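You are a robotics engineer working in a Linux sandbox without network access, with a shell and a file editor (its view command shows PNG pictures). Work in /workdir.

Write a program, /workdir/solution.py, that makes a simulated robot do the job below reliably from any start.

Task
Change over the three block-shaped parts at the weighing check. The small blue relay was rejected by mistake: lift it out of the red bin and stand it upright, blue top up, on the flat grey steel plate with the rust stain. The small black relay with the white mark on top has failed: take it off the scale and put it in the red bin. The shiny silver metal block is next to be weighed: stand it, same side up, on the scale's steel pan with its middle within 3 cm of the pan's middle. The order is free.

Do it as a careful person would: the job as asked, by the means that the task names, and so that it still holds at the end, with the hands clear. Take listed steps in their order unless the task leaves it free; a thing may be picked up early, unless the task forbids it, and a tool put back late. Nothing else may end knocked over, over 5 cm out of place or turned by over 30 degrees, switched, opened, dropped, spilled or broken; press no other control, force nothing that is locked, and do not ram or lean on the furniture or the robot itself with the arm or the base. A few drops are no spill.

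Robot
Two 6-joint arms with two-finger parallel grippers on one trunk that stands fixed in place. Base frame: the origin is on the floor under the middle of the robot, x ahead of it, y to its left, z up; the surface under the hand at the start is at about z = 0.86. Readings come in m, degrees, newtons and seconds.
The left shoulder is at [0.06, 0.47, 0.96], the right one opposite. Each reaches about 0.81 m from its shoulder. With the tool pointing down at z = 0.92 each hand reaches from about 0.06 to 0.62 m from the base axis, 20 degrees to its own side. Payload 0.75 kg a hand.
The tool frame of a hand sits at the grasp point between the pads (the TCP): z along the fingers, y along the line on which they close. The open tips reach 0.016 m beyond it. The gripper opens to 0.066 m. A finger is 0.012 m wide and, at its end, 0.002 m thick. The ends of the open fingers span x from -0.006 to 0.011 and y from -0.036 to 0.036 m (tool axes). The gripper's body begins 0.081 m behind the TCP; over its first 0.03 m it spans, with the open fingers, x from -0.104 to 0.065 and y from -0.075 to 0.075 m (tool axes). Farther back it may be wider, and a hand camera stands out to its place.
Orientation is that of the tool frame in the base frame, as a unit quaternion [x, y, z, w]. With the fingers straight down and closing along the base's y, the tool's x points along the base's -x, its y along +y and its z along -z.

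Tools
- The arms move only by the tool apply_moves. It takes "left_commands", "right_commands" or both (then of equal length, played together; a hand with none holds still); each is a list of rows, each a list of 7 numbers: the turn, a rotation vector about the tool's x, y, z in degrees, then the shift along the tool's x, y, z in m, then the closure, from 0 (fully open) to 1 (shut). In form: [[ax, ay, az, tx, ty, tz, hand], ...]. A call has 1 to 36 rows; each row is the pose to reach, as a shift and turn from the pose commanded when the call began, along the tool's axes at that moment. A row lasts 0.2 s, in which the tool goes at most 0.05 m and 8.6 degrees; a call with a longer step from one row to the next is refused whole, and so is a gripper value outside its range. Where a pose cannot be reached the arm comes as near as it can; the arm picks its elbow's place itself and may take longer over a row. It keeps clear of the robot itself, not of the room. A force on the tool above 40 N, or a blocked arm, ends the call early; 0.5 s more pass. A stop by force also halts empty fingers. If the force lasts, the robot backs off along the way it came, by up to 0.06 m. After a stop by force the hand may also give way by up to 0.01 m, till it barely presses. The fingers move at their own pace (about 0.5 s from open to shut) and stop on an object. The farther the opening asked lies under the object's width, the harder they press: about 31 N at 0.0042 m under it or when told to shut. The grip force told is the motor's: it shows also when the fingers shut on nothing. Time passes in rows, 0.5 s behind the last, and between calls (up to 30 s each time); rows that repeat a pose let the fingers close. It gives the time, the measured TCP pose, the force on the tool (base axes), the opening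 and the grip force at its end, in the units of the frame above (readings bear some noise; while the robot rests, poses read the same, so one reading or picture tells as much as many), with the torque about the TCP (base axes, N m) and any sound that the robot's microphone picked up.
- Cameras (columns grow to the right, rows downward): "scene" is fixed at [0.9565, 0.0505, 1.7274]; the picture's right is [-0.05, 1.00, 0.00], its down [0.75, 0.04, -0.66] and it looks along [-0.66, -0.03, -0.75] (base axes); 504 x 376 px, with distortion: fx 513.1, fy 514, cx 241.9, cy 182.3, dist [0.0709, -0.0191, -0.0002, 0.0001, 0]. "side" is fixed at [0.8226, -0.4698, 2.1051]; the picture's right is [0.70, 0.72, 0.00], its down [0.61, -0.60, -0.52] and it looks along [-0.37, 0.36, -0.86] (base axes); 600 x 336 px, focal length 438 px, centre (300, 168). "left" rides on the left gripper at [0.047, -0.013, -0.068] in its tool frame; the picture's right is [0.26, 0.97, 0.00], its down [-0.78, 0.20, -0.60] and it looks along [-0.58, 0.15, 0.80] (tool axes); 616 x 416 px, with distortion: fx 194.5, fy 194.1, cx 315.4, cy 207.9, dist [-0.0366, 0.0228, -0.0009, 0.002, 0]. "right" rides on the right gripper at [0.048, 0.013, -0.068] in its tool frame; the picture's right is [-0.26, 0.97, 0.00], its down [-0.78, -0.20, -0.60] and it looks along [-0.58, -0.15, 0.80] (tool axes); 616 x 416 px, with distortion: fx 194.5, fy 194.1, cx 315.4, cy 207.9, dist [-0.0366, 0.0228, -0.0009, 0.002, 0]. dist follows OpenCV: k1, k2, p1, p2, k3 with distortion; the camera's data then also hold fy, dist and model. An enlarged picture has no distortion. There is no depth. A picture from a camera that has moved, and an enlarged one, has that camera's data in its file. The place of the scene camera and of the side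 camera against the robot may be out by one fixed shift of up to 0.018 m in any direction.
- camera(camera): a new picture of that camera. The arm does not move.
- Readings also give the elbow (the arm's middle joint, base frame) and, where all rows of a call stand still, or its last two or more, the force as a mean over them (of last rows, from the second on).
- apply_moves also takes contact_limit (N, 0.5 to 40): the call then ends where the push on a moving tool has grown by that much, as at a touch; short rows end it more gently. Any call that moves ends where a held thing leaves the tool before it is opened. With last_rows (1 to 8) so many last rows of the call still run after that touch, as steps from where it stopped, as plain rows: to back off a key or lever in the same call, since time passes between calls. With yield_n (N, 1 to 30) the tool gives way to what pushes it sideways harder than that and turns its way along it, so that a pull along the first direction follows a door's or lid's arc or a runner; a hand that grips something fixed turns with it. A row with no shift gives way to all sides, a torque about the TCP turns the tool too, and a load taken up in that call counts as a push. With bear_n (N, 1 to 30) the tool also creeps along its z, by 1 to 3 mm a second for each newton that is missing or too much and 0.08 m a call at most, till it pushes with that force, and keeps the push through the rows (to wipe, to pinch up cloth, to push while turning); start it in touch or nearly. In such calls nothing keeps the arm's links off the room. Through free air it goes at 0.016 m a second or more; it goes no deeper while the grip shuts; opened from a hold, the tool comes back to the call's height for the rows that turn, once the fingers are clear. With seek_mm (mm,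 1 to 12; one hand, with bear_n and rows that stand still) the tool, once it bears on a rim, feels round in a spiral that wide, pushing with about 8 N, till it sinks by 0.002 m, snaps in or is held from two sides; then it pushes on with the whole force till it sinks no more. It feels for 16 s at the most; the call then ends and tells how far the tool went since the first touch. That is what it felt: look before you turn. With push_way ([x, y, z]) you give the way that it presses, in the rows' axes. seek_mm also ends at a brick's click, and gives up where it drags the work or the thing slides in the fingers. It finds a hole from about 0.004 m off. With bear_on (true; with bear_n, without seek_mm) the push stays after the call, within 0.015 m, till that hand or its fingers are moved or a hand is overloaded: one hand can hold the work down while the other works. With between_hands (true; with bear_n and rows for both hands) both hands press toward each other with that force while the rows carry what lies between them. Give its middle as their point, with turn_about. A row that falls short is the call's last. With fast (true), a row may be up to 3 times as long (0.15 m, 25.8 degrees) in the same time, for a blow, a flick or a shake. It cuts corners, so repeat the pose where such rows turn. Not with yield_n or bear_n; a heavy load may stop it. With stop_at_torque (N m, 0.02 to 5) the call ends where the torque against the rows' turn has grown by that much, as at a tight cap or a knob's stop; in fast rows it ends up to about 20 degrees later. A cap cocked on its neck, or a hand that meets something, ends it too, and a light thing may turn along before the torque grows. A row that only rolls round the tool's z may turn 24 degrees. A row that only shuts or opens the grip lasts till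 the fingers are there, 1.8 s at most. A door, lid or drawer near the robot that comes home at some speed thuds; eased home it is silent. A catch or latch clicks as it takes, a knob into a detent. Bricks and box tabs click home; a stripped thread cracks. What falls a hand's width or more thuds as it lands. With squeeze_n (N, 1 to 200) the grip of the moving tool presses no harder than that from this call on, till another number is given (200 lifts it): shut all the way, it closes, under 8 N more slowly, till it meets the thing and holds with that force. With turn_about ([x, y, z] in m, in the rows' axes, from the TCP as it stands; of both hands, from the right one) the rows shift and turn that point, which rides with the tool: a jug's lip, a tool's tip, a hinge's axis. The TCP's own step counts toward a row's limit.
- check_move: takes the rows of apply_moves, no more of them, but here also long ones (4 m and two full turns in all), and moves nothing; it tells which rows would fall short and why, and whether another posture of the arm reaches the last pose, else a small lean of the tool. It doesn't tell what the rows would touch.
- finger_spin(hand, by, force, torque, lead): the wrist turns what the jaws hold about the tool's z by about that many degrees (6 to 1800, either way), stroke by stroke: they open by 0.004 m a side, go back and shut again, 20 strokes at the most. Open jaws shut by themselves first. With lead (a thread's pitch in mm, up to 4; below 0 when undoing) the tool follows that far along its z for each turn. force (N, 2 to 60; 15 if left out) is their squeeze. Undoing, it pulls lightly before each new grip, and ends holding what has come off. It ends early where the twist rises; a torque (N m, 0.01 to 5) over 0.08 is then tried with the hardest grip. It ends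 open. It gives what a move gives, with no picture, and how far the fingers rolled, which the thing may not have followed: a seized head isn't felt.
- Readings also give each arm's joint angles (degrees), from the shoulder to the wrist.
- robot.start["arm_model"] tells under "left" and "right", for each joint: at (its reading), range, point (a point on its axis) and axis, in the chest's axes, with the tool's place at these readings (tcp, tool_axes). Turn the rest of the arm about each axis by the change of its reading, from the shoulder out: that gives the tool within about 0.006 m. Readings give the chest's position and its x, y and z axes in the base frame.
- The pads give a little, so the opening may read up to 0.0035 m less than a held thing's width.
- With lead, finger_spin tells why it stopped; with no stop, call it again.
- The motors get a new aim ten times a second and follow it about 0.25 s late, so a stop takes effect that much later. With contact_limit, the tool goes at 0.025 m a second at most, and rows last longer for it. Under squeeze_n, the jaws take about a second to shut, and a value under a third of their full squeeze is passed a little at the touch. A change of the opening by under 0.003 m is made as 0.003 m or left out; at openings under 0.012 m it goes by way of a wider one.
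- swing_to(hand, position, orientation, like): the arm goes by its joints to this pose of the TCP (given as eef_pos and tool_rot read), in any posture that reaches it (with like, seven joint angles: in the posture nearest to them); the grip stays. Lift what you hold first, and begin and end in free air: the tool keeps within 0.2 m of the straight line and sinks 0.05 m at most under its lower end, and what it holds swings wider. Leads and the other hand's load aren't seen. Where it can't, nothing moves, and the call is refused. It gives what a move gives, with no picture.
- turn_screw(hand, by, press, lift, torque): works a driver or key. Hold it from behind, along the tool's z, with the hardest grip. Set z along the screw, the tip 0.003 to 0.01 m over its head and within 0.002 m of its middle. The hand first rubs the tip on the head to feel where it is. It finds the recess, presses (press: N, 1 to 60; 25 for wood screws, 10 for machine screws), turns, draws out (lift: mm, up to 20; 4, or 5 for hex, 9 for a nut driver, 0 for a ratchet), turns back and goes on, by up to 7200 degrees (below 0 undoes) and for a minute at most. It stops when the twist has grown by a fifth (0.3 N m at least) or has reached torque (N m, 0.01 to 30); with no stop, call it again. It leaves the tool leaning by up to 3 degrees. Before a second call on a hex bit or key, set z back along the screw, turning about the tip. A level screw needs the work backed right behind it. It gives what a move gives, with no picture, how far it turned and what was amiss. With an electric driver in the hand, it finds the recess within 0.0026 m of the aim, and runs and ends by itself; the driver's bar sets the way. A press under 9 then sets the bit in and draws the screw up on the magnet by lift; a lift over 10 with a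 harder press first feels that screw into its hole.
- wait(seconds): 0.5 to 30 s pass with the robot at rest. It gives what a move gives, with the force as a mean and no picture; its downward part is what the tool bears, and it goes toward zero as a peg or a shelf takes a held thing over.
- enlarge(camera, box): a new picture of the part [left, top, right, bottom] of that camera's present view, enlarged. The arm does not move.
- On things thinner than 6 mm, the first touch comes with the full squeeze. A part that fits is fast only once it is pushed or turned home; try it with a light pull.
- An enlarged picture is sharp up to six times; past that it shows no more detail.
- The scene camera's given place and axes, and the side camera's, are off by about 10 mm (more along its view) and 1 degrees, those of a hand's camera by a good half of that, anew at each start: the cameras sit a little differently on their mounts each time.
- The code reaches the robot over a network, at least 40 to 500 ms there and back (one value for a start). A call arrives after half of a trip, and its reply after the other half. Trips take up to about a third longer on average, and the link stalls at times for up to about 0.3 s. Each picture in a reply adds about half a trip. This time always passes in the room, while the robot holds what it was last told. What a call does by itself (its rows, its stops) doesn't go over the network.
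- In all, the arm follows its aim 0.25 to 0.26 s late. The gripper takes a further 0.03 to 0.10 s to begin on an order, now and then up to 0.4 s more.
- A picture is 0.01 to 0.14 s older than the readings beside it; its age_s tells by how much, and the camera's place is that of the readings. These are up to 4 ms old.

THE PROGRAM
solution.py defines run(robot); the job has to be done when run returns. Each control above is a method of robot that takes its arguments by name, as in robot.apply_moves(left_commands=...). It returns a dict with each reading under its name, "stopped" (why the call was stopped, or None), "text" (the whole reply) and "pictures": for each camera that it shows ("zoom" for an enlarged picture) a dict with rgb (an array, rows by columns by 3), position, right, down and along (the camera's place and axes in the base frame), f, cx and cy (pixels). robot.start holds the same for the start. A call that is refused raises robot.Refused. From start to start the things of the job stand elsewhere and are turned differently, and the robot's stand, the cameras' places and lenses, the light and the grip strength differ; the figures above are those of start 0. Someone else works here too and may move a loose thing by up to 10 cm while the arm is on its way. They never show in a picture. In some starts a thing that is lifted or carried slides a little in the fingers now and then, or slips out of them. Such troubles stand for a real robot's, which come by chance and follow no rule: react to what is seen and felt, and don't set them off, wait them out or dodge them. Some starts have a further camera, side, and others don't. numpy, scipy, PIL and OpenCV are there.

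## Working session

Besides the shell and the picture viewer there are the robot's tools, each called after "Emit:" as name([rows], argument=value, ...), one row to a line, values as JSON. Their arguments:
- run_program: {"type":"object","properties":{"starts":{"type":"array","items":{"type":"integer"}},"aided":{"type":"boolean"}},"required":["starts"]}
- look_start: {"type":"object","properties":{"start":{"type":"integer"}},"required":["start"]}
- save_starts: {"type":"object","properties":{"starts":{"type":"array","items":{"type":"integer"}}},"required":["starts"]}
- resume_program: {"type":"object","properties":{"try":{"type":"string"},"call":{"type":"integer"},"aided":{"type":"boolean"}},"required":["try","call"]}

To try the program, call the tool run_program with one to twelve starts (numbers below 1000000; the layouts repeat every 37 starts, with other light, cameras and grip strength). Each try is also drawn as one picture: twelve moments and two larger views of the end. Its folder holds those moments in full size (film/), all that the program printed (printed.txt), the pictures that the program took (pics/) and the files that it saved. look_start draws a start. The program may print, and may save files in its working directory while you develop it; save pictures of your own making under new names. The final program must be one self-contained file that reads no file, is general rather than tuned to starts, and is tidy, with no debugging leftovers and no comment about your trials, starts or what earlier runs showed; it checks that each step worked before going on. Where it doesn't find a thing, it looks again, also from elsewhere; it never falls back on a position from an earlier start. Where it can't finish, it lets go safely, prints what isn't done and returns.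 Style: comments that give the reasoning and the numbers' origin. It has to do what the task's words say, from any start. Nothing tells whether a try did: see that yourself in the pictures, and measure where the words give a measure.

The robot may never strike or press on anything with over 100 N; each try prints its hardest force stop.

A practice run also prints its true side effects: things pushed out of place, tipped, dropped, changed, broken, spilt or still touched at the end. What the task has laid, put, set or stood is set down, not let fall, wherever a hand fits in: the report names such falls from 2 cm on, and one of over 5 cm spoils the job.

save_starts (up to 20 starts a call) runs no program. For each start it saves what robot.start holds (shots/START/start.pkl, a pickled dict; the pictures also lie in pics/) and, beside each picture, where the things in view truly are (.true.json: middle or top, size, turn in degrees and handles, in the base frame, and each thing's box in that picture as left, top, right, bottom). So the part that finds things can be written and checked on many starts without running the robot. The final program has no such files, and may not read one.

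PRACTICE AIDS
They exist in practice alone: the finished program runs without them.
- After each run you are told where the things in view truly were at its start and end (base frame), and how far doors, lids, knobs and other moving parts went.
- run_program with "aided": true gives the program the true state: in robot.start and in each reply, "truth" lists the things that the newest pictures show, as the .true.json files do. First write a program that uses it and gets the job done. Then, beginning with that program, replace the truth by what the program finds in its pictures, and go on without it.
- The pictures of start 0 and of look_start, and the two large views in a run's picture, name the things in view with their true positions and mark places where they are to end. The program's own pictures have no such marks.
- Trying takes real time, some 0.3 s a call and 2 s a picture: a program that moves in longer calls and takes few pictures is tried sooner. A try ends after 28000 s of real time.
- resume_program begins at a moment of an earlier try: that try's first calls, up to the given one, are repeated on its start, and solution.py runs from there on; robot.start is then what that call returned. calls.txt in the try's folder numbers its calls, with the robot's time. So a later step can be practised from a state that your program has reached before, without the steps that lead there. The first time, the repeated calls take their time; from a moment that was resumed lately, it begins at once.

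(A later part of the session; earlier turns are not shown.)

```bash
cd /workdir && ls -la . src v runs | head -120
```

```text
.:
total 148
drwxr-xr-x  8 agent agent  4096 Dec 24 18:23 .
drwxr-xr-x 22 root  root   4096 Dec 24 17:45 ..
-rw-r--r--  1 agent agent   799 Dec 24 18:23 dev.py
-rw-r--r--  1 agent agent  6795 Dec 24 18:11 ef.py
-rw-r--r--  1 agent agent   909 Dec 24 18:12 exp.py
-rw-r--r--  1 agent agent  1607 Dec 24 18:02 gt.py
-rw-r--r--  1 agent agent  1315 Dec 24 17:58 mlib.py
-rw-r--r--  1 agent agent   801 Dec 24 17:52 mont.py
drwxr-xr-x  2 agent agent  4096 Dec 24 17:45 pics
-rw-r--r--  1 agent agent 46315 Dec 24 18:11 reg.pkl
drwxr-xr-x 11 agent agent  4096 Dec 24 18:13 runs
drwxr-xr-x 22 agent agent  4096 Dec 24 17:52 shots
-rw-r--r--  1 agent agent   605 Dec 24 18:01 show.py
-rw-r--r--  1 agent agent  2224 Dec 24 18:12 solution.py
drwxr-xr-x  2 agent agent  4096 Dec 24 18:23 src
drwxr-xr-x  3 agent agent  4096 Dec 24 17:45 start0
-rw-r--r--  1 agent agent   838 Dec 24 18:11 t1.py
-rw-r--r--  1 agent agent  2303 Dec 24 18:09 t2.py
-rw-r--r--  1 agent agent  1423 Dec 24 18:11 t3.py
-rw-r--r--  1 agent agent   821 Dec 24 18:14 t4.py
-rw-r--r--  1 agent agent  1292 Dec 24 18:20 t5.py
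-rw-r--r--  1 agent agent  3550 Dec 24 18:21 t6.py
-rw-r--r--  1 agent agent   974 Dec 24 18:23 t7.py
drwxr-xr-x  2 agent agent  4096 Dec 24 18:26 v

runs:
total 44
drwxr-xr-x 11 agent agent 4096 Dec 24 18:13 .
drwxr-xr-x  8 agent agent 4096 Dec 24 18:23 ..
drwxr-xr-x  4 agent agent 4096 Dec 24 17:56 002_start0
drwxr-xr-x  4 agent agent 4096 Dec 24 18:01 003_start0
drwxr-xr-x  4 agent agent 4096 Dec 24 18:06 004_start0
drwxr-xr-x  4 agent agent 4096 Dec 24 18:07 004_start1
drwxr-xr-x  4 agent agent 4096 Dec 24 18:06 004_start17
drwxr-xr-x  4 agent agent 4096 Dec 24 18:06 004_start2
drwxr-xr-x  4 agent agent 4096 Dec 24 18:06 004_start4
drwxr-xr-x  4 agent agent 4096 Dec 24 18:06 004_start9
drwxr-xr-x  4 agent agent 4096 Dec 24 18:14 005_start0

src:
total 48
drwxr-xr-x 2 agent agent  4096 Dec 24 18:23 .
drwxr-xr-x 8 agent agent  4096 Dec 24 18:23 ..
-rw-r--r-- 1 agent agent  7971 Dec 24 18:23 a_base.py
-rw-r--r-- 1 agent agent 10085 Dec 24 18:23 b_view.py
-rw-r--r-- 1 agent agent 20206 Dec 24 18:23 c_world.py

v:
total 25892
drwxr-xr-x 2 agent agent     4096 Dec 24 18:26 .
drwxr-xr-x 8 agent agent     4096 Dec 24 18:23 ..
-rw-r--r-- 1 agent agent   812096 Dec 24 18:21 a.png
-rw-r--r-- 1 agent agent  2216236 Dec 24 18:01 b.png
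-rw-r--r-- 1 agent agent 23468943 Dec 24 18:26 ims.pkl
```

```bash
cd /workdir && cat src/a_base.py src/b_view.py
```

```text
"""Change over the three parts at the weighing check.

Blue relay: red bin -> steel plate.  Black relay: scale -> red bin.  Silver block: bench -> pan.

The arms' readings are off by degrees, so the hand cameras do the measuring.  Outlines of the
bin, pan, plate and fingertips are fitted to every picture, and one Kalman filter turns the fits
into joint offsets, camera mounts and the places of the things.  A small planner then picks arm,
grip and path from reach and clearance.  Neither arm reaches both bin and pan's middle, so a part
may be set down once between the arms.  Every step is checked in a fresh picture.

Lengths are in metres and angles in radians.  A pose is a 4 x 4 matrix in the base frame.
"""
import itertools

import cv2
import numpy as np
from scipy.ndimage import gaussian_filter1d
from scipy.spatial.transform import Rotation

DEG = np.pi / 180
UP = np.array([0.0, 0.0, 1.0])
SIDES = ("left", "right")

# The bench height is given by the task; the other sizes are measured on the things themselves.
BENCH = 0.86
RELAY_SIZE = (0.028, 0.028, 0.046)
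BLOCK_SIZE = (0.043, 0.054, 0.046)
BLOCK_ROUNDING = 0.004
PLATE_SIZE = (0.170, 0.090, 0.010)
PAN_SIZE = (0.280, 0.290, 0.050)     # the height is that of the pan over the bench
PANEL_SIZE = (0.080, 0.300, 0.036)   # the scale's strip with keys and display, on the pan's -x side
BIN_SIZE = (0.233, 0.149, 0.126)     # at the rim; the open front is on the bin's -x side
BIN_TAPER = (0.003, 0.004)           # each wall stands this much farther in at the bottom
BIN_FRONT = 0.072                    # height of the low front wall
BIN_FLANGE = 0.013                   # the side walls reach this far round the front
BIN_WALL = 0.004                     # thickness of the walls and the floor

# The gripper in its tool frame: from the task's figures, and from pictures where these give none.
FULL_OPENING = 0.066
TIP = 0.016                          # the fingertips reach this far beyond the TCP
PAD_X = 0.0025                       # the middle of the pads lies this far along the tool's x
# A finger's sections from the tip back: z, x from, x to, and y from, y to beyond the opening.
FINGER = ((TIP, -0.0028, 0.0078, 0.0, 0.0003),
          (-0.020, -0.0143, 0.015, 0.003, 0.016),
          (-0.040, -0.022, 0.023, 0.005, 0.027),
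          (-0.056, -0.028, 0.032, 0.007, 0.029),
          (-0.081, -0.021, 0.022, 0.008, 0.029))


def frame(shift=(0, 0, 0), turn=(0, 0, 0)):
    """The pose with this shift and this rotation vector."""
    pose = np.eye(4)
    pose[:3, :3] = cv2.Rodrigues(np.array(turn, float))[0]
    pose[:3, 3] = shift
    return pose


def offset(start, end):
    """Shift and rotation vector that lead from one pose to another, in the first one's axes."""
    step = np.linalg.inv(start) @ end
    return np.r_[step[:3, 3], Rotation.from_matrix(step[:3, :3]).as_rotvec()]


def carry(pose, points):
    return points @ pose[:3, :3].T + pose[:3, 3]


def into(pose, points):
    return (points - pose[:3, 3]) @ pose[:3, :3]


def unit(vectors):
    return vectors / (np.linalg.norm(vectors, axis=-1, keepdims=True) + 1e-12)


def wrap(angle, period=2 * np.pi):
    return (angle + period / 2) % period - period / 2


def ring(x0, x1, y0, y1, z):
    return np.array([(x0, y0, z), (x1, y0, z), (x1, y1, z), (x0, y1, z)], float)


def centred_ring(length, width, z):
    return ring(-length / 2, length / 2, -width / 2, width / 2, z)


def ring_edges(corners):
    return [(corners[i], corners[(i + 1) % 4]) for i in range(4)]


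def prism(low, high):
    """Faces and edges of the solid between two rings of four corners."""
    walls = [(low[i], low[(i + 1) % 4], high[(i + 1) % 4], high[i]) for i in range(4)]
    return np.array([low, high] + walls), ring_edges(low) + ring_edges(high) + list(zip(low, high))


def along_edges(edges, spacing, margin=0.0):
    """Points on these edges, leaving out a margin at the corners, and the edges' directions."""
    points, ways = [], []
    for a, b in edges:
        length = np.linalg.norm(b - a)
        count = max(2, round((length - 2 * margin) / spacing) + 1)
        points.append(a + np.linspace(margin, length - margin, count)[:, None] * unit(b - a))
        ways.append(np.tile(unit(b - a), (count, 1)))
    return np.vstack(points), np.vstack(ways)


def first_hit(faces, eye, points):
    """Where the ray from the eye to each point first meets a face: 1 at the point, inf for never."""
    rays = points - eye
    nearest = np.full(len(points), np.inf)
    for face in faces:
        # A ray passes through a convex face if it is on the same side of all four edges.
        sides = rays @ np.cross(face - eye, np.roll(face, -1, axis=0) - eye).T
        normal = np.cross(face[2] - face[0], face[3] - face[1])
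        share = (face[0] - eye) @ normal / (rays @ normal + 1e-18)
        through = ((sides > 0).all(1) | (sides < 0).all(1)) & (share > 0)
        nearest[through] = np.minimum(nearest, share)[through]
    return nearest


def finger_rings(opening):
    """For each finger the rings of its sections, from the tip back."""
    return [[ring(x0, x1, sign * (opening / 2 + y0), sign * (opening / 2 + y1), z)
             for z, x0, x1, y0, y1 in FINGER] for sign in (-1, 1)]


def finger_faces(opening):
    return np.vstack([prism(a, b)[0] for rings in finger_rings(opening)
                      for a, b in zip(rings, rings[1:])])


def bin_shape():
    """Faces and edges of the bin: a floor, three high walls and a low front."""
    length, width, height = BIN_SIZE
    top = centred_ring(length, width, height)
    low = centred_ring(length - 2 * BIN_TAPER[0], width - 2 * BIN_TAPER[1], 0)
    lip = low + (top - low) * BIN_FRONT / height
    faces = [low, (low[3], low[0], lip[0], lip[3])]
    faces += [(low[i], low[i + 1], top[i + 1], top[i]) for i in range(3)]
    edges = ring_edges(top)[:3] + ring_edges(low) + [(lip[3], lip[0])] + list(zip(low, top))
    return np.array(faces), edges


class Linkage:
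    """An arm's geometry: two links from the shoulder to a wrist whose three axes meet."""

    def __init__(self, model, chest):
        points = np.array(model["point"]) + chest
        self.shoulder = points[1]
        self.upper = np.linalg.norm(points[3] - points[1])
        self.fore = np.linalg.norm(points[5] - points[3])
        self.hand = np.linalg.norm(np.array(model["tcp"]) + chest - points[5])

    def wrist(self, tool):
        return tool[:3, 3] - self.hand * tool[:3, 2]

    def stretch(self, tool):
        """Distance from the shoulder to the wrist."""
        return np.linalg.norm(self.wrist(tool) - self.shoulder)

    def joints(self, tool):
        """Axis and a point on it for each of the six joints, with the elbow up."""
        wrist = self.wrist(tool)
        span = min(self.stretch(tool), self.upper + self.fore - 1e-4)
        out = unit(wrist - self.shoulder)
        across = unit(np.cross(UP, out))
        reach = (span ** 2 + self.upper ** 2 - self.fore ** 2) / (2 * span)
        rise = np.sqrt(max(self.upper ** 2 - reach ** 2, 0))
        elbow = self.shoulder + reach * out + rise * np.cross(out, across)
        forearm = unit(wrist - elbow)
        axes = (UP, across, across, forearm, unit(np.cross(forearm, tool[:3, 2])), tool[:3, 2])
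        return axes, (self.shoulder, self.shoulder, elbow, wrist, wrist, wrist)

    def wrist_angles(self, tool):
        """The wrist's bend, and its roll from where the hand camera faces the shoulder."""
        (_, _, _, forearm, hinge, fingers), _ = self.joints(tool)
        roll = np.arctan2(np.cross(hinge, tool[:3, 1]) @ fingers, hinge @ tool[:3, 1])
        return np.arccos(np.clip(forearm @ fingers, -1, 1)), roll

    def shifted(self, tool, offsets):
        """Where the tool gets to if each joint turns on by its offset."""
        for axis, point, angle in reversed(list(zip(*self.joints(tool), offsets))):
            tool = frame(point, axis * angle) @ frame(-point) @ tool
        return tool


# ---------------------------------------------------------------------------------- pictures

def sample(image, pixels):
    pixels = pixels.astype(np.float32)
    return cv2.remap(image, pixels[..., 0], pixels[..., 1], cv2.INTER_LINEAR,
                     borderMode=cv2.BORDER_REPLICATE)


def soft(value, low, high):
    """0 below low, 1 above high."""
    return np.clip((value - low) / (high - low), 0, 1)


class View:
    """One picture with its lens, its camera's pose as told, and maps of the colours that matter."""

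    def __init__(self, camera, picture):
        self.camera = camera
        self.told = np.eye(4)
        axes = np.column_stack([picture[key] for key in ("right", "down", "along")])
        self.told[:3, :3] = Rotation.from_matrix(axes).as_matrix()
        self.told[:3, 3] = picture["position"]
        self.focal = np.array([picture["f"], picture.get("fy", picture["f"])])
        self.centre = np.array([picture["cx"], picture["cy"]]) - 0.5   # counted from pixel middles
        self.distortion = np.array(picture.get("dist", np.zeros(5)), float)
        self.rgb = cv2.GaussianBlur(picture["rgb"].astype(np.float32) / 255, (0, 0), 0.6)
        self.extent = np.array(self.rgb.shape[1::-1])
        self.masked = np.zeros(self.rgb.shape[:2], np.float32)
        # Colours are judged by ratios, which hold under any light; the 0.05 quiets dark grain.
        r, g, b = cv2.split(self.rgb)
        red = soft((r - np.maximum(g, b)) / (r + 0.05), 0.15, 0.45)
        blue = soft((b - np.maximum(r, g)) / (b + 0.05), 0.2, 0.35)
        dark = soft(self.rgb.max(axis=2), 0.40, 0.26) * (1 - red)
        rust = soft((r - g) / (r + 0.05), 0.06, 0.16) * (1 - red)
        grain = cv2.morphologyEx(cv2.GaussianBlur(g, (0, 0), 0.8), cv2.MORPH_GRADIENT, np.ones((3, 3)))
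        metal = (1 - red) * (1 - blue) * (1 - rust) * soft(r, 0.2, 0.3) * soft(grain, 0.16, 0.06)
        self.colours = {"red": red, "blue": blue, "black": dark * (1 - blue), "rust": rust,
                        "metal": metal, "slate": soft((b - r) / (b + 0.05), 0.08, 0.2)}
        # Edge images.  Relays and fingers are all low in red against whatever is behind them.
        self.channels = {"any": self.rgb, "red": 0.5 * red, "shade": -r}

    def pixels(self, points):
        """Pixels of points in the camera's frame, and which of them fall in the picture."""
        depth = np.maximum(points[..., 2], 1e-3)
        x, y = np.clip(points[..., 0] / depth, -3, 3), np.clip(points[..., 1] / depth, -3, 3)
        k1, k2, p1, p2, k3 = self.distortion
        r2 = x * x + y * y
        gain = 1 + r2 * (k1 + r2 * (k2 + r2 * k3))
        bent = np.stack([x * gain + 2 * p1 * x * y + p2 * (r2 + 2 * x * x),
                         y * gain + 2 * p2 * x * y + p1 * (r2 + 2 * y * y)], axis=-1)
        pixels = bent * self.focal + self.centre
        # The lens formula folds back far outside the picture, so the angle is limited as well.
        widest = 1.2 * np.linalg.norm(self.extent / 2 / self.focal)
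        inside = (pixels > 2).all(-1) & (pixels < self.extent - 3).all(-1)
        return pixels, inside & (points[..., 2] > 0.02) & (r2 < widest ** 2)

    def mask_out(self, faces):
        """Marks as unusable the pixels that show these faces, given in the camera's frame."""
        columns, rows = self.extent // 4
        grid = np.stack(np.meshgrid(np.arange(columns), np.arange(rows)), -1).reshape(-1, 1, 2)
        lens = np.array([[self.focal[0], 0, self.centre[0]], [0, self.focal[1], self.centre[1]],
                         [0, 0, 1]])
        rays = cv2.undistortPoints(grid * 4.0 + 1.5, lens, self.distortion).reshape(-1, 2)
        hit = np.isfinite(first_hit(faces, np.zeros(3), np.c_[rays, np.ones(len(rays))]))
        mask = cv2.dilate(hit.reshape(rows, columns).astype(np.float32), np.ones((3, 3)))
        self.masked = cv2.resize(mask, tuple(self.extent), interpolation=cv2.INTER_NEAREST)


def silhouette(faces, edges, eye, spacing, margin):
    """The points of a solid's edges that lie on its outline, and the way inward from each."""
    points, ways = along_edges(edges, spacing, margin)
    side = unit(np.cross(ways, points - eye))
    covered = [np.isfinite(first_hit(faces, eye, points + step * side)) for step in (3e-4, -3e-4)]
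    on_outline = covered[0] != covered[1]
    return points[on_outline], (side * np.where(covered[0], 1, -1)[:, None])[on_outline]


def rim(corners, eye, spacing, margin):
    """Points round a flat face, and for each a way across its edge."""
    points, ways = along_edges(ring_edges(corners), spacing, margin)
    return points, unit(np.cross(ways, points - eye))


def edge_strength(contrast):
    """Contrast over two pixels as a value from 0 to 1; a faint but real edge (0.06) gives 0.5."""
    return contrast ** 2 / (contrast ** 2 + 0.06 ** 2)


class Outline:
    """A model's edge points as a picture should show them if the model stands at a given pose."""

    def __init__(self, view, model, pose, cover):
        points, inward = model.outline(into(pose, np.zeros(3)))
        placed = carry(pose, points)
        pixels, usable = view.pixels(placed)
        usable &= first_hit(cover, np.zeros(3), placed) > 0.97
        usable &= sample(view.masked, pixels[None])[0] == 0
        self.view, self.channel = view, view.channels[model.channel]
        self.share, self.count = usable.mean(), usable.sum()
        points, inward, placed = points[usable], inward[usable], placed[usable]
        self.pixels = pixels[usable]
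        # How the pixel moves as the point moves along each of the model's axes.
        flow = np.stack([view.pixels(placed + 1e-5 * axis)[0] - self.pixels
                         for axis in pose[:3, :3].T], axis=-1) / 1e-5
        ways = np.cross(inward, points - into(pose, np.zeros(3)))
        self.tangent = unit(np.einsum("nij,nj->ni", flow, ways))
        normal = self.tangent[:, ::-1] * (-1, 1)
        self.normal = normal * np.sign(np.einsum("ni,nij,nj->n", normal, flow, inward))[:, None]
        slope = np.einsum("ni,nij->nj", self.normal, flow)
        self.jacobian = np.c_[slope, np.cross(points, slope)]
        self.scale = np.linalg.norm(slope, axis=1)       # pixels per metre

    def contrast(self, reach):
        """Edge contrast at each pixel step across the outline, from -reach to reach."""
        steps = np.arange(-reach - 1, reach + 2)[None, :, None]
        line = self.pixels[:, None] + steps * self.normal[:, None]
        profile = sum(sample(self.channel, line + k * self.tangent[:, None]) for k in (-1.5, 0, 1.5))
        change = (profile[:, 2:] - profile[:, :-2]) / 3
        change = np.linalg.norm(change, axis=2) / 1.5 if change.ndim == 3 else np.maximum(change, 0)
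        return change * (sample(self.view.masked, line[:, 1:-1]) == 0)


def best_shift(outline, reach, mean, spread, rng):
    """The pose change that lays most of the outline on edges, by ever narrower random trials."""
    contrast = outline.contrast(reach)
    strength = contrast / (contrast + 0.1)
    stiffness = np.linalg.inv(spread)
    centre, cloud = mean, spread
    for blur in np.geomspace(max(reach / 10, 1), 0.8, 8):
        smooth = gaussian_filter1d(strength, blur, axis=1) * np.sqrt(blur)
        smooth = np.pad(smooth - smooth.mean(axis=1, keepdims=True), ((0, 0), (1, 1)))
        trials = rng.multivariate_normal(centre, cloud, 2000, check_valid="ignore")
        steps = np.clip(np.rint(trials @ outline.jacobian.T) + reach + 1, 0, 2 * reach + 2)
        score = smooth[np.arange(outline.count), steps.astype(int)].sum(axis=1)
        score -= 0.5 * (((trials - mean) @ stiffness) * (trials - mean)).sum(axis=1)
        best = trials[np.argsort(-score)[:40]]
        centre, cloud = best.mean(axis=0), 1.3 * np.cov(best.T)
    return centre


class Fit:
    """A model fitted to a picture, starting from a pose in the camera's frame and its covariance.

    match is the share of the visible outline that lies on an edge, share the visible part of
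    the outline, and information the inverse covariance that the picture alone gives the pose.
    """

    def __init__(self, view, model, start, spread, cover):
        self.pose, self.match, self.share, self.information = start, 0.0, 0.0, np.zeros((6, 6))
        rng = np.random.default_rng(0)
        for narrowing in (1.0, 0.05, None, None, None):
            outline = Outline(view, model, self.pose, cover)
            self.share = outline.share
            if outline.count < 8:
                self.match = 0.0
                return
            back = offset(self.pose, start)
            if narrowing is None:
                step = self._refine(outline, back, spread)
            else:
                play = np.sqrt((outline.jacobian @ (narrowing * spread) * outline.jacobian).sum(1))
                reach = int(np.clip(3 * np.percentile(play, 80), 4, 45))
                step = best_shift(outline, reach, np.zeros(6), narrowing * spread, rng)
            self.pose = self.pose @ frame(step[:3], step[3:])

    def _refine(self, outline, back, spread):
        """One robust least-squares step onto the nearest edges."""
        contrast = outline.contrast(3)
        steps = np.arange(-3, 4)
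        peaked = (contrast * np.exp(-steps ** 2 / 18)) ** 4 + 1e-20
        gaps = peaked @ steps / peaked.sum(axis=1)
        strength = edge_strength(contrast.max(axis=1))
        # Half a pixel of noise and 0.7 mm of model error, which some four neighbours share.
        variance = 0.5 ** 2 + (0.0007 * outline.scale) ** 2
        jacobian, stiffness, step = outline.jacobian, np.linalg.inv(spread), np.zeros(6)
        for _ in range(4):
            agreement = 1 / (1 + (jacobian @ step - gaps) ** 2 / (2 * variance))
            weight = strength * agreement / (4 * variance)
            self.information = jacobian.T @ (jacobian * weight[:, None])
            step = np.linalg.solve(self.information + stiffness,
                                   jacobian.T @ (weight * gaps) + stiffness @ back)
        self.match = float(np.mean(strength * agreement))
        return step
```

```bash
cd /workdir && cat src/c_world.py dev.py show.py t7.py mlib.py
```

```text
# ------------------------------------------------------------------------------------ things

def patch(x0, x1, y0, y1, z):
    """Sample points spread over a level rectangle."""
    return np.array([(x, y, z) for x in np.linspace(x0, x1, 4) for y in np.linspace(y0, y1, 4)])


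def solid(x0, x1, y0, y1, z0, z1):
    """A box for clearance tests: middle and half sizes."""
    low, high = np.array([x0, y0, z0]), np.array([x1, y1, z1])
    return (low + high) / 2, (high - low) / 2


class Fingertips:
    """The last 36 mm of both fingers; their outline tells where the hand camera is mounted."""
    channel = "shade"

    def __init__(self, opening):
        self.solids = [prism(rings[0], rings[1]) for rings in finger_rings(opening)]

    def outline(self, eye):
        parts = [silhouette(faces, edges[:4] + edges[8:], eye, 0.002, 0.001)
                 for faces, edges in self.solids]
        return np.vstack([p for p, _ in parts]), np.vstack([n for _, n in parts])


class Shape:
    """A thing in one attitude, with its origin in the middle of its underside.

    patches lists colours and where they must show; period is the turn after which it looks the
    same; cell is the step of a search for it; enough is the score that counts as seen.
    """
    channel = "any"
    upright = True

    def __init__(self, size, period, cell, enough, patches):
        self.size, self.period, self.cell, self.enough = np.array(size), period, cell, enough
        self.patches = patches
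        length, width, height = size
        self.top = centred_ring(length, width, height)
        self.faces, self.edges = prism(centred_ring(length, width, 0), self.top)
        self.solids = [solid(-length / 2, length / 2, -width / 2, width / 2, 0, height)]

    def outline(self, eye):
        return rim(self.top, eye, self.size[0] / 15, 0.012)


class Bin(Shape):
    channel = "red"

    def __init__(self):
        x, y, z = BIN_SIZE[0] / 2, BIN_SIZE[1] / 2, BIN_SIZE[2]
        super().__init__(BIN_SIZE, 2 * np.pi, 0.005, 0.45,
                         [("red", patch(-0.3 * x, 0.9 * x, -0.85 * y, 0.85 * y, z))])
        self.faces, self.edges = bin_shape()
        wall = BIN_WALL
        self.solids = [solid(-x, x, -y, -y + wall, 0, z), solid(-x, x, y - wall, y, 0, z),
                       solid(x - 3 * wall, x, -y, y, 0, z),      # with its stacking ledge
                       solid(-x, -x + 2 * wall, -y, y, 0, BIN_FRONT),
                       solid(-x, -x + wall, -y, -y + BIN_FLANGE, 0, z),
                       solid(-x, -x + wall, y - BIN_FLANGE, y, 0, z)]

    def outline(self, eye):
        return silhouette(self.faces, self.edges, eye, 0.01, 0.01)


class Scale(Shape):
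    """The scale, with its origin under the middle of the pan."""

    def __init__(self):
        x, y, z = PAN_SIZE[0] / 2, PAN_SIZE[1] / 2, PAN_SIZE[2]
        depth, width, height = PANEL_SIZE
        super().__init__(PAN_SIZE, 2 * np.pi, 0.005, 0.35,
                         [("metal", patch(-0.8 * x, 0.8 * x, -0.8 * y, 0.8 * y, z)),
                          ("slate", patch(-x - 0.06, -x - 0.03, -0.9 * y, 0.9 * y, height))])
        self.solids.append(solid(-x - depth, x + 0.005, -width / 2, width / 2, 0, height))


class Plate(Shape):
    def __init__(self):
        z = PLATE_SIZE[2]
        super().__init__(PLATE_SIZE, np.pi, 0.003, 0.35,
                         [("rust", patch(-0.012, 0.012, -0.01, 0.01, z)),
                          ("metal", np.vstack([patch(0.04, 0.055, -0.032, 0.032, z),
                                               patch(-0.055, -0.04, -0.032, 0.032, z)]))])


class Relay(Shape):
    """A coloured cover on a black skirt a third of the height; when lying, its top faces +x."""
    channel = "shade"

    def __init__(self, colour, upright):
        side, _, height = RELAY_SIZE
        if upright:
            super().__init__(RELAY_SIZE, np.pi / 2, 0.0015, 0.45,
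                             [(colour, patch(-0.011, 0.011, -0.011, 0.011, height))])
        else:
            super().__init__((height, side, side), 2 * np.pi, 0.0015, 0.45,
                             [(colour, patch(-0.002, 0.02, -0.011, 0.011, side)),
                              ("black", patch(-0.02, -0.013, -0.011, 0.011, side))])
        self.upright = upright

    def outline(self, eye):
        return silhouette(self.faces, self.edges, eye, 0.003, 0.003)


class Block(Shape):
    """A mirror-like box with rounded edges: its outline and the border of its flat top show."""

    def __init__(self, size):
        x, y, z = size[0] / 2 - BLOCK_ROUNDING, size[1] / 2 - BLOCK_ROUNDING, size[2]
        super().__init__(size, np.pi, 0.0015, 0.45,
                         [("metal", patch(-0.65 * x, 0.65 * x, -0.65 * y, 0.65 * y, z))])
        self.upright = size == BLOCK_SIZE
        self.flat = ring(-x, x, -y, y, z)
        self.core = prism(ring(-x, x, -y, y, BLOCK_ROUNDING), ring(-x, x, -y, y, z - BLOCK_ROUNDING))

    def outline(self, eye):
        points, inward = silhouette(*self.core, eye, 0.003, 0.002)
        border, across = rim(self.flat, eye, 0.005, 0.003)
        return np.vstack([points - BLOCK_ROUNDING * inward, border]), np.vstack([inward, across])


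class Thing:
    """Something on the bench.  Its x, y and turn are in the filter; base is its underside's z."""

    def __init__(self, name, *shapes):
        self.name, self.shapes, self.shape = name, shapes, shapes[0]
        self.base, self.known = BENCH, False


def top_face_candidates(view, camera, shape, base, middle, radius, cover, allowed):
    """The likeliest places (x, y, turn) for a shape within a square about the middle.

    The picture is laid flat on the plane of the shape's top.  There the top is a rectangle of
    known size, and each place and turn is scored by the edges and colours that it would cover.
    """
    cell = shape.cell
    inner = int(radius / cell) + 1
    border = int(0.85 * max(shape.size[:2]) / cell) + 2
    steps = np.arange(-inner - border, inner + border + 1) * cell
    grid = np.stack(np.meshgrid(middle[0] + steps, middle[1] + steps, [base + shape.size[2]]), -1)[:, :, 0]
    pixels, usable = view.pixels(into(camera, grid))
    usable &= sample(view.masked, pixels) == 0
    coarse = grid[::4, ::4]
    clear = first_hit(cover, np.zeros(3), into(camera, coarse.reshape(-1, 3))) > 0.97
    clear = clear.reshape(coarse.shape[:2]).repeat(4, 0).repeat(4, 1)
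    usable &= clear[:len(steps), :len(steps)]
    core = np.s_[border:-border, border:-border]
    wanted = usable[core] & allowed(grid[core])
    if not wanted.any():
        return []
    # Only the rectangle that holds wanted places is worked through.
    left, up, columns, rows = cv2.boundingRect(wanted.astype(np.uint8))
    crop = np.s_[up:up + rows + 2 * border, left:left + columns + 2 * border]
    grid, pixels, usable = grid[crop], pixels[crop], usable[crop]
    wanted = wanted[up:up + rows, left:left + columns]
    flat = sample(view.channels[shape.channel], pixels).reshape(*usable.shape, -1)
    dy, dx = np.gradient(flat, axis=(0, 1))
    xx, xy, yy = (4 * (a * b).mean(axis=2) for a, b in ((dx, dx), (dx, dy), (dy, dy)))
    # What cannot be seen counts a little, so that a partly hidden thing is still found.
    colours = [np.where(usable, sample(view.colours[name], pixels), 0.4) for name, _ in shape.patches]

    def mean_at(image, points, turn):
        cells = np.rint(carry(frame(turn=turn * UP), points) / cell).astype(int) + border
        return sum(image[j:j + rows, i:i + columns] for i, j, _ in cells) / len(cells)

    best, best_turn = np.zeros((rows, columns)), np.zeros((rows, columns))
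    turn_step = 3 * cell / max(shape.size[:2])       # moves a corner by about two cells
    for turn in np.linspace(0, shape.period, int(shape.period / turn_step), endpoint=False):
        c, s = np.cos(turn), np.sin(turn)
        first = np.sqrt(np.abs(c * c * xx + 2 * c * s * xy + s * s * yy))
        second = np.sqrt(np.abs(xx + yy - first ** 2))
        facing = [edge_strength(np.maximum(a - 0.7 * b, 0)) for a, b in ((second, first), (first, second))]
        facing = [np.where(usable, cv2.dilate(e.astype(np.float32), np.ones((3, 3))), 0.3) for e in facing]
        sides = [mean_at(facing[k % 2], np.linspace(0.88 * a + 0.12 * b, 0.12 * a + 0.88 * b, 7), turn)
                 for k, (a, b) in enumerate(ring_edges(shape.top))]
        score = np.mean([np.sqrt(side + 0.05) for side in sides], axis=0) ** 2
        for image, (_, points) in zip(colours, shape.patches):
            score = score * mean_at(image, points, turn)
        best_turn[score > best] = turn
        best = np.maximum(best, score)
    best *= wanted
    found = []
    for _ in range(3):
        j, i = np.unravel_index(best.argmax(), best.shape)
        if best[j, i] > max(0.08, 0.5 * found[0][0] if found else 0):
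            found.append((best[j, i], *grid[j + border, i + border, :2], best_turn[j, i]))
        cv2.circle(best, (int(i), int(j)), int(0.4 * min(shape.size[:2]) / cell), 0, -1)
    return [np.array(place) for _, *place in found]


class Sighting:
    """A shape fitted to a view at a place (x, y, turn) on a base, and how well it agrees."""

    def __init__(self, view, shape, base, place, fit, cover):
        self.view, self.shape, self.base, self.place, self.fit = view, shape, base, place, fit
        self.colour = 1.0
        for name, points in shape.patches:
            points = carry(fit.pose, points)
            pixels, usable = view.pixels(points)
            usable &= sample(view.masked, pixels[None])[0] == 0
            usable &= first_hit(cover, np.zeros(3), points) > 0.97
            if usable.mean() > 0.25:
                self.colour = min(self.colour, sample(view.colours[name], pixels[None])[0][usable].mean())
        # Print, glare and shadows may spoil up to 40 % of a patch; half an outline is plenty.
        self.score = fit.match * soft(self.colour, 0.15, 0.6) * soft(fit.share, 0.1, 0.5) ** 0.5
        self.good = self.score > shape.enough


class World:
    """A Kalman filter over the robot's errors and the things' places."""

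    # How far a loose thing may be from where a search or an earlier look put it: x, y, turn.
    LOOSE = np.array([0.006, 0.006, 8 * DEG])

    def __init__(self, start):
        self.bin, self.scale = Thing("red bin", Bin()), Thing("scale", Scale())
        self.plate = Thing("steel plate", Plate())
        self.blue = Thing("blue relay", Relay("blue", True), Relay("blue", False))
        self.black = Thing("black relay", Relay("black", True), Relay("black", False))
        a, b, c = BLOCK_SIZE
        self.block = Thing("silver block", Block(BLOCK_SIZE), Block((c, b, a)), Block((a, c, b)))
        self.parts = (self.blue, self.black, self.block)
        self.things = (self.bin, self.scale, self.plate) + self.parts
        self.links, self.mounts = {}, {}
        # Starting doubts, after the task's figures: tool off by 2 to 6 degrees, mostly in the
        # wrist; hand cameras by 6 mm and 0.6 degrees; fixed ones by 10 + 18 mm and 1 degree.
        doubts = {thing: self.LOOSE for thing in self.things}
        for side in SIDES:
            self.links[side] = Linkage(start["arm_model"][side], np.array(start["chest position"]))
            self.mounts[side] = np.linalg.inv(tool_reading(start, side)) @ View(side, start["pictures"][side]).told
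            doubts[side, "joints"] = np.array([1, 1, 1.2, 2.5, 2.5, 2.5]) * DEG
            doubts[side] = [0.006] * 3 + [0.5 * DEG] * 3
        self.fixed_cameras = [name for name in start["pictures"] if name not in SIDES]
        for name in self.fixed_cameras:
            doubts[name] = [0.015, 0.015, 0.022] + [1.2 * DEG] * 3
        ends = np.cumsum([len(doubt) for doubt in doubts.values()])
        self.slots = {key: np.arange(end - len(doubts[key]), end) for key, end in zip(doubts, ends)}
        self.state = np.zeros(ends[-1])
        self.covariance = np.diag(np.concatenate(list(doubts.values())) ** 2)

    # Poses that follow from the state.

    def true_tool(self, side, reading, state=None):
        state = self.state if state is None else state
        return self.links[side].shifted(reading, state[self.slots[side, "joints"]])

    def reading_for(self, side, tool):
        """What the arm reads when its tool truly has this pose."""
        reading = tool
        for _ in range(3):
            reading = reading @ np.linalg.inv(self.true_tool(side, reading)) @ tool
        return reading

    def camera_pose(self, view, state=None):
        state = self.state if state is None else state
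        pose, error = view.told, state[self.slots[view.camera]]
        if view.camera in SIDES:
            mount = self.mounts[view.camera]
            pose = self.true_tool(view.camera, pose @ np.linalg.inv(mount), state) @ mount
        return pose @ frame(error[:3], error[3:])

    def place(self, thing):
        return self.state[self.slots[thing]]

    def pose(self, thing):
        return standing(self.place(thing), thing.base)

    def within(self, thing, points, margin):
        """Which points lie over the thing, at least the margin inside its border."""
        return (np.abs(into(self.pose(thing), points)[..., :2]) < thing.shape.size[:2] / 2 - margin).all(-1)

    def supports(self):
        """Each surface that a part can stand on, with its height."""
        raised = ((self.scale, PAN_SIZE[2]), (self.bin, BIN_WALL), (self.plate, PLATE_SIZE[2]))
        return [(thing, BENCH + height) for thing, height in raised if thing.known]

    def ground(self, points):
        """The height of the surface under each point."""
        height = np.full(points.shape[:-1], BENCH)
        for thing, top in self.supports():
            height = np.where(self.within(thing, points, 0), top, height)
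        return height

    # The filter.

    def put(self, thing, shape, base, place):
        """Starts a thing afresh at a place, unrelated to all that was known of it."""
        slot = self.slots[thing]
        thing.shape, thing.base, thing.known = shape, base, True
        self.state[slot] = place
        self.covariance[slot, :] = self.covariance[:, slot] = 0
        self.covariance[slot, slot] = (self.LOOSE * 10) ** 2

    def arm_moved(self, side, distance):
        """The offsets change with posture and load: about 0.3 degrees over 0.2 m."""
        slot = self.slots[side, "joints"]
        self.covariance[slot, slot] += (np.array([0.15, 0.2, 0.2, 0.3, 0.3, 0.3]) * DEG) ** 2 * distance / 0.2

    def _slope(self, relative, state, keys):
        """A pose that depends on the state, and its derivative."""
        pose, slope = relative(state), np.zeros((6, len(state)))
        for index in np.concatenate([self.slots[key] for key in keys]):
            slope[:, index] = offset(pose, relative(state + 1e-6 * (np.arange(len(state)) == index))) / 1e-6
        return pose, slope

    def _camera_keys(self, view):
        return [view.camera] + [(view.camera, "joints")] * (view.camera in SIDES)

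    def _update(self, relative, keys, fit):
        """Takes in a fitted pose, relinearising since the first errors are several degrees."""
        state = self.state
        for _ in range(3):
            pose, slope = self._slope(relative, state, keys)
            shared = self.covariance @ slope.T
            gain = shared @ np.linalg.solve(np.eye(6) + fit.information @ slope @ shared, fit.information)
            state = self.state + gain @ (slope @ (state - self.state) - offset(fit.pose, pose))
        self.state = state
        self.covariance = self.covariance - gain @ shared.T
        self.covariance = (self.covariance + self.covariance.T) / 2

    # Looking.

    def hand_view(self, side, picture, opening):
        """A hand camera's view with the fingers masked out."""
        view = View(side, picture)
        view.mask_out(carry(self._tool_in_camera(side, self.state), finger_faces(opening)))
        return view

    def _tool_in_camera(self, side, state):
        error = state[self.slots[side]]
        return np.linalg.inv(self.mounts[side] @ frame(error[:3], error[3:]))

    def find_mount(self, side, picture, opening):
        """Fits the fingertips; tells whether they were seen well enough to count."""
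        def relative(state):
            return self._tool_in_camera(side, state)

        pose, slope = self._slope(relative, self.state, [side])
        fit = Fit(View(side, picture), Fingertips(opening), pose, slope @ self.covariance @ slope.T, [])
        if fit.match > 0.6:
            self._update(relative, [side], fit)
        return fit.match > 0.6

    def _cover(self, camera, thing):
        """Faces of the bin and the scale that may hide the thing, in the camera's frame."""
        return [into(camera, carry(self.pose(other), face)) for other in (self.bin, self.scale)
                if other.known and other is not thing for face in other.shape.faces]

    def _sight(self, view, thing, shape, base, place, doubt):
        """Fits a shape near a place.  Without a doubt, the place is the filter's and as sure."""
        def relative(state):
            return np.linalg.inv(self.camera_pose(view, state)) @ standing(state[slot], base)

        slot, state = self.slots[thing], self.state.copy()
        state[slot] = place
        keys = self._camera_keys(view) + [thing] * (doubt is None)
        pose, slope = self._slope(relative, state, keys)
        spread = slope @ self.covariance @ slope.T + np.diag([0.001] * 3 + [0.2 * DEG] * 3) ** 2
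        if doubt is not None:
            # The search has absorbed the camera's error along the bench; tilt and height remain.
            level = np.array([0, 0, 1, 1, 1, 0])
            spread = spread * np.outer(level, level) + np.diag(np.insert(doubt, 2, [0, 0, 0])) ** 2
        cover = self._cover(self.camera_pose(view), thing)
        return Sighting(view, shape, base, place, Fit(view, shape, pose, spread, cover), cover)

    def check(self, view, thing):
        """The thing as it shows at its known place."""
        doubt = None if thing in (self.bin, self.scale) else self.LOOSE
        return self._sight(view, thing, thing.shape, thing.base, self.place(thing), doubt)

    def search(self, view, thing, middle, radius, shapes):
        """The thing's best sighting within the radius, in any of these attitudes, or None."""
        camera, sightings = self.camera_pose(view), []
        cover = self._cover(camera, thing)
        bases = [BENCH] + [top for _, top in self.supports()] * (thing in self.parts)
        for shape, base in itertools.product(shapes, bases):
            def allowed(points):
                if thing not in self.parts:
                    return on_bench(points)
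                free = on_bench(points) & (self.ground(points) == base)
                for other in self.parts:
                    if other.known and other is not thing:
                        free &= ~self.within(other, points, 0)
                return free

            doubt = np.array([4 * shape.cell, 4 * shape.cell, 8 * DEG])
            for place in top_face_candidates(view, camera, shape, base, middle, radius, cover, allowed):
                sightings.append(self._sight(view, thing, shape, base, place, doubt))
        return max(sightings, key=lambda sighting: sighting.score, default=None)

    def accept(self, thing, sighting, afresh):
        def relative(state):
            return np.linalg.inv(self.camera_pose(view, state)) @ standing(state[self.slots[thing]], thing.base)

        view = sighting.view
        if afresh:
            self.put(thing, sighting.shape, sighting.base, sighting.place)
        self._update(relative, self._camera_keys(view) + [thing], sighting.fit)


def standing(place, base):
    return frame((place[0], place[1], base), place[2] * UP)


def on_bench(points):
    """The part of the bench that the arms serve: in front of the robot and between its shoulders."""
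    return (points[..., 0] > 0.18) & (points[..., 0] < 0.68) & (np.abs(points[..., 1]) < 0.58)


def tool_reading(reply, side):
    tool = frame(reply[side + "_eef_pos"])
    tool[:3, :3] = Rotation.from_quat(reply[side + "_tool_rot"]).as_matrix()
    return tool
import glob,pickle,json,time,sys
exec(''.join(open(f).read() for f in sorted(glob.glob('/workdir/src/*.py'))))
from show import grid
np.set_printoptions(precision=3,suppress=True,linewidth=200)
def truth(things):
    T={}
    for t in things:
        n={'red reject bin':'bin','parts scale pan':'scale','bare steel backing plate':'plate','billet alloy block':'block'}.get(t['name'])
        if t['name']=='skirted relay': n='blue' if t['centre'][2]<0.9 else 'black'
        if n: T[n]=np.r_[t.get('centre',t.get('top'))[:2],(0 if n in('bin','scale') else t['yaw'])*DEG]
    return T
def overlay(im,s,col=(0,255,0)):
    o=Outline(s.view,s.shape,s.fit.pose,[]) if s.fit.share>0.05 else None
    if o:
        for u in o.pixels: cv2.circle(im,tuple(np.round(u*16).astype(int)),9,col,-1,cv2.LINE_AA,4)
import cv2,numpy as np,pickle
def grid(ims,out,cols=3,s=1,labels=None):
    ims=[cv2.resize(np.ascontiguousarray(i[:,:,::-1]),None,fx=s,fy=s,interpolation=cv2.INTER_AREA if s<1 else cv2.INTER_CUBIC) for i in ims]
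    if labels:
        for i,l in zip(ims,labels): cv2.putText(i,str(l),(5,16),0,0.5,(0,255,255),1,cv2.LINE_AA)
    H=max(i.shape[0] for i in ims);W=max(i.shape[1] for i in ims)
    ims=[cv2.copyMakeBorder(i,0,H-i.shape[0],0,W-i.shape[1],0) for i in ims]
    while len(ims)%cols: ims.append(ims[0]*0)
    cv2.imwrite(out,np.vstack([np.hstack(ims[k:k+cols]) for k in range(0,len(ims),cols)]))
from dev import *
ims=[]
for st in range(20):
    S=pickle.load(open(f'shots/{st}/start.pkl','rb'))
    T=truth(sum([json.load(open(f'shots/{st}/pics/000_{c}.true.json'))['things'] for c in S['pictures']],[]))
    for cam in ('scene','side'):
        W=World(S);v=View(cam,S['pictures'][cam]);t0=time.time();out=[];im=S['pictures'][cam]['rgb'].copy()
        for n in ('bin','scale','plate','blue','black','block'):
            th=getattr(W,n);s=W.search(v,th,(0.43,0),0.58,th.shapes[:1])
            if s is None: out.append(f'{n} none');continue
            overlay(im,s,(0,255,0) if s.good else (255,0,255))
            if s.good: W.accept(th,s,True)
            p=W.place(th) if s.good else s.place;e=p-T[n]
            out.append('%s %.2f%s %3.0f/%3.0f'%(n[:5],s.score,' ' if s.good else '!',np.hypot(*e[:2])*1000,wrap(e[2],th.shape.period)/DEG))
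        print(st,cam[:2],' | '.join(out),'%.1fs'%(time.time()-t0));ims.append(im)
pickle.dump(ims,open('v/ims.pkl','wb'))
import numpy as np, time, pickle
from scipy.spatial.transform import Rotation as Ro
np.set_printoptions(precision=4,suppress=True,linewidth=200)
DOWN=np.diag([-1.,1,-1])
def rv(v): return Ro.from_rotvec(v).as_matrix()
def tool(yaw,pitch=0):
    return rv([0,0,np.radians(yaw)])@rv([0,-np.radians(pitch),0])@DOWN
class Arm:
    def __init__(s,robot,side):
        s.robot=robot;s.side=side;s.read(robot.start);s.cp=s.p.copy();s.cR=s.R.copy();s.grip=0
    def read(s,r):
        s.r=r
        s.p=np.array(r[s.side+'_eef_pos']);s.R=Ro.from_quat(r[s.side+'_tool_rot']).as_matrix();s.q=np.array(r[s.side+'_joint angles'])
        s.F=np.array(r[s.side+'_wrist_force']);s.w=r[s.side+'_width']
    def cmd(s,p,R,step=0.03,hold=0,**kw):
        t=s.cR.T@(np.array(p)-s.cp);w=Ro.from_matrix(s.cR.T@R).as_rotvec(degrees=True)
        n=int(max(1,np.ceil(np.linalg.norm(t)/step),np.ceil(np.linalg.norm(w)/8)))
        rows=[list(w*k/n)+list(t*k/n)+[s.grip] for k in range(1,n+1)]
        rows+=[rows[-1]]*hold
        r=s.robot.apply_moves(**{s.side+'_commands':rows},**kw)
        s.read(r);s.cp=np.array(p,float);s.cR=R
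        if r['stopped']: print('STOP',r['stopped'])
        return r
    def go(s,p,R,n=1,**kw):
        for k in range(n+1):
            r=s.cmd(s.cp+np.array(p)-s.p,R@s.R.T@s.cR,**kw)
        return r
```

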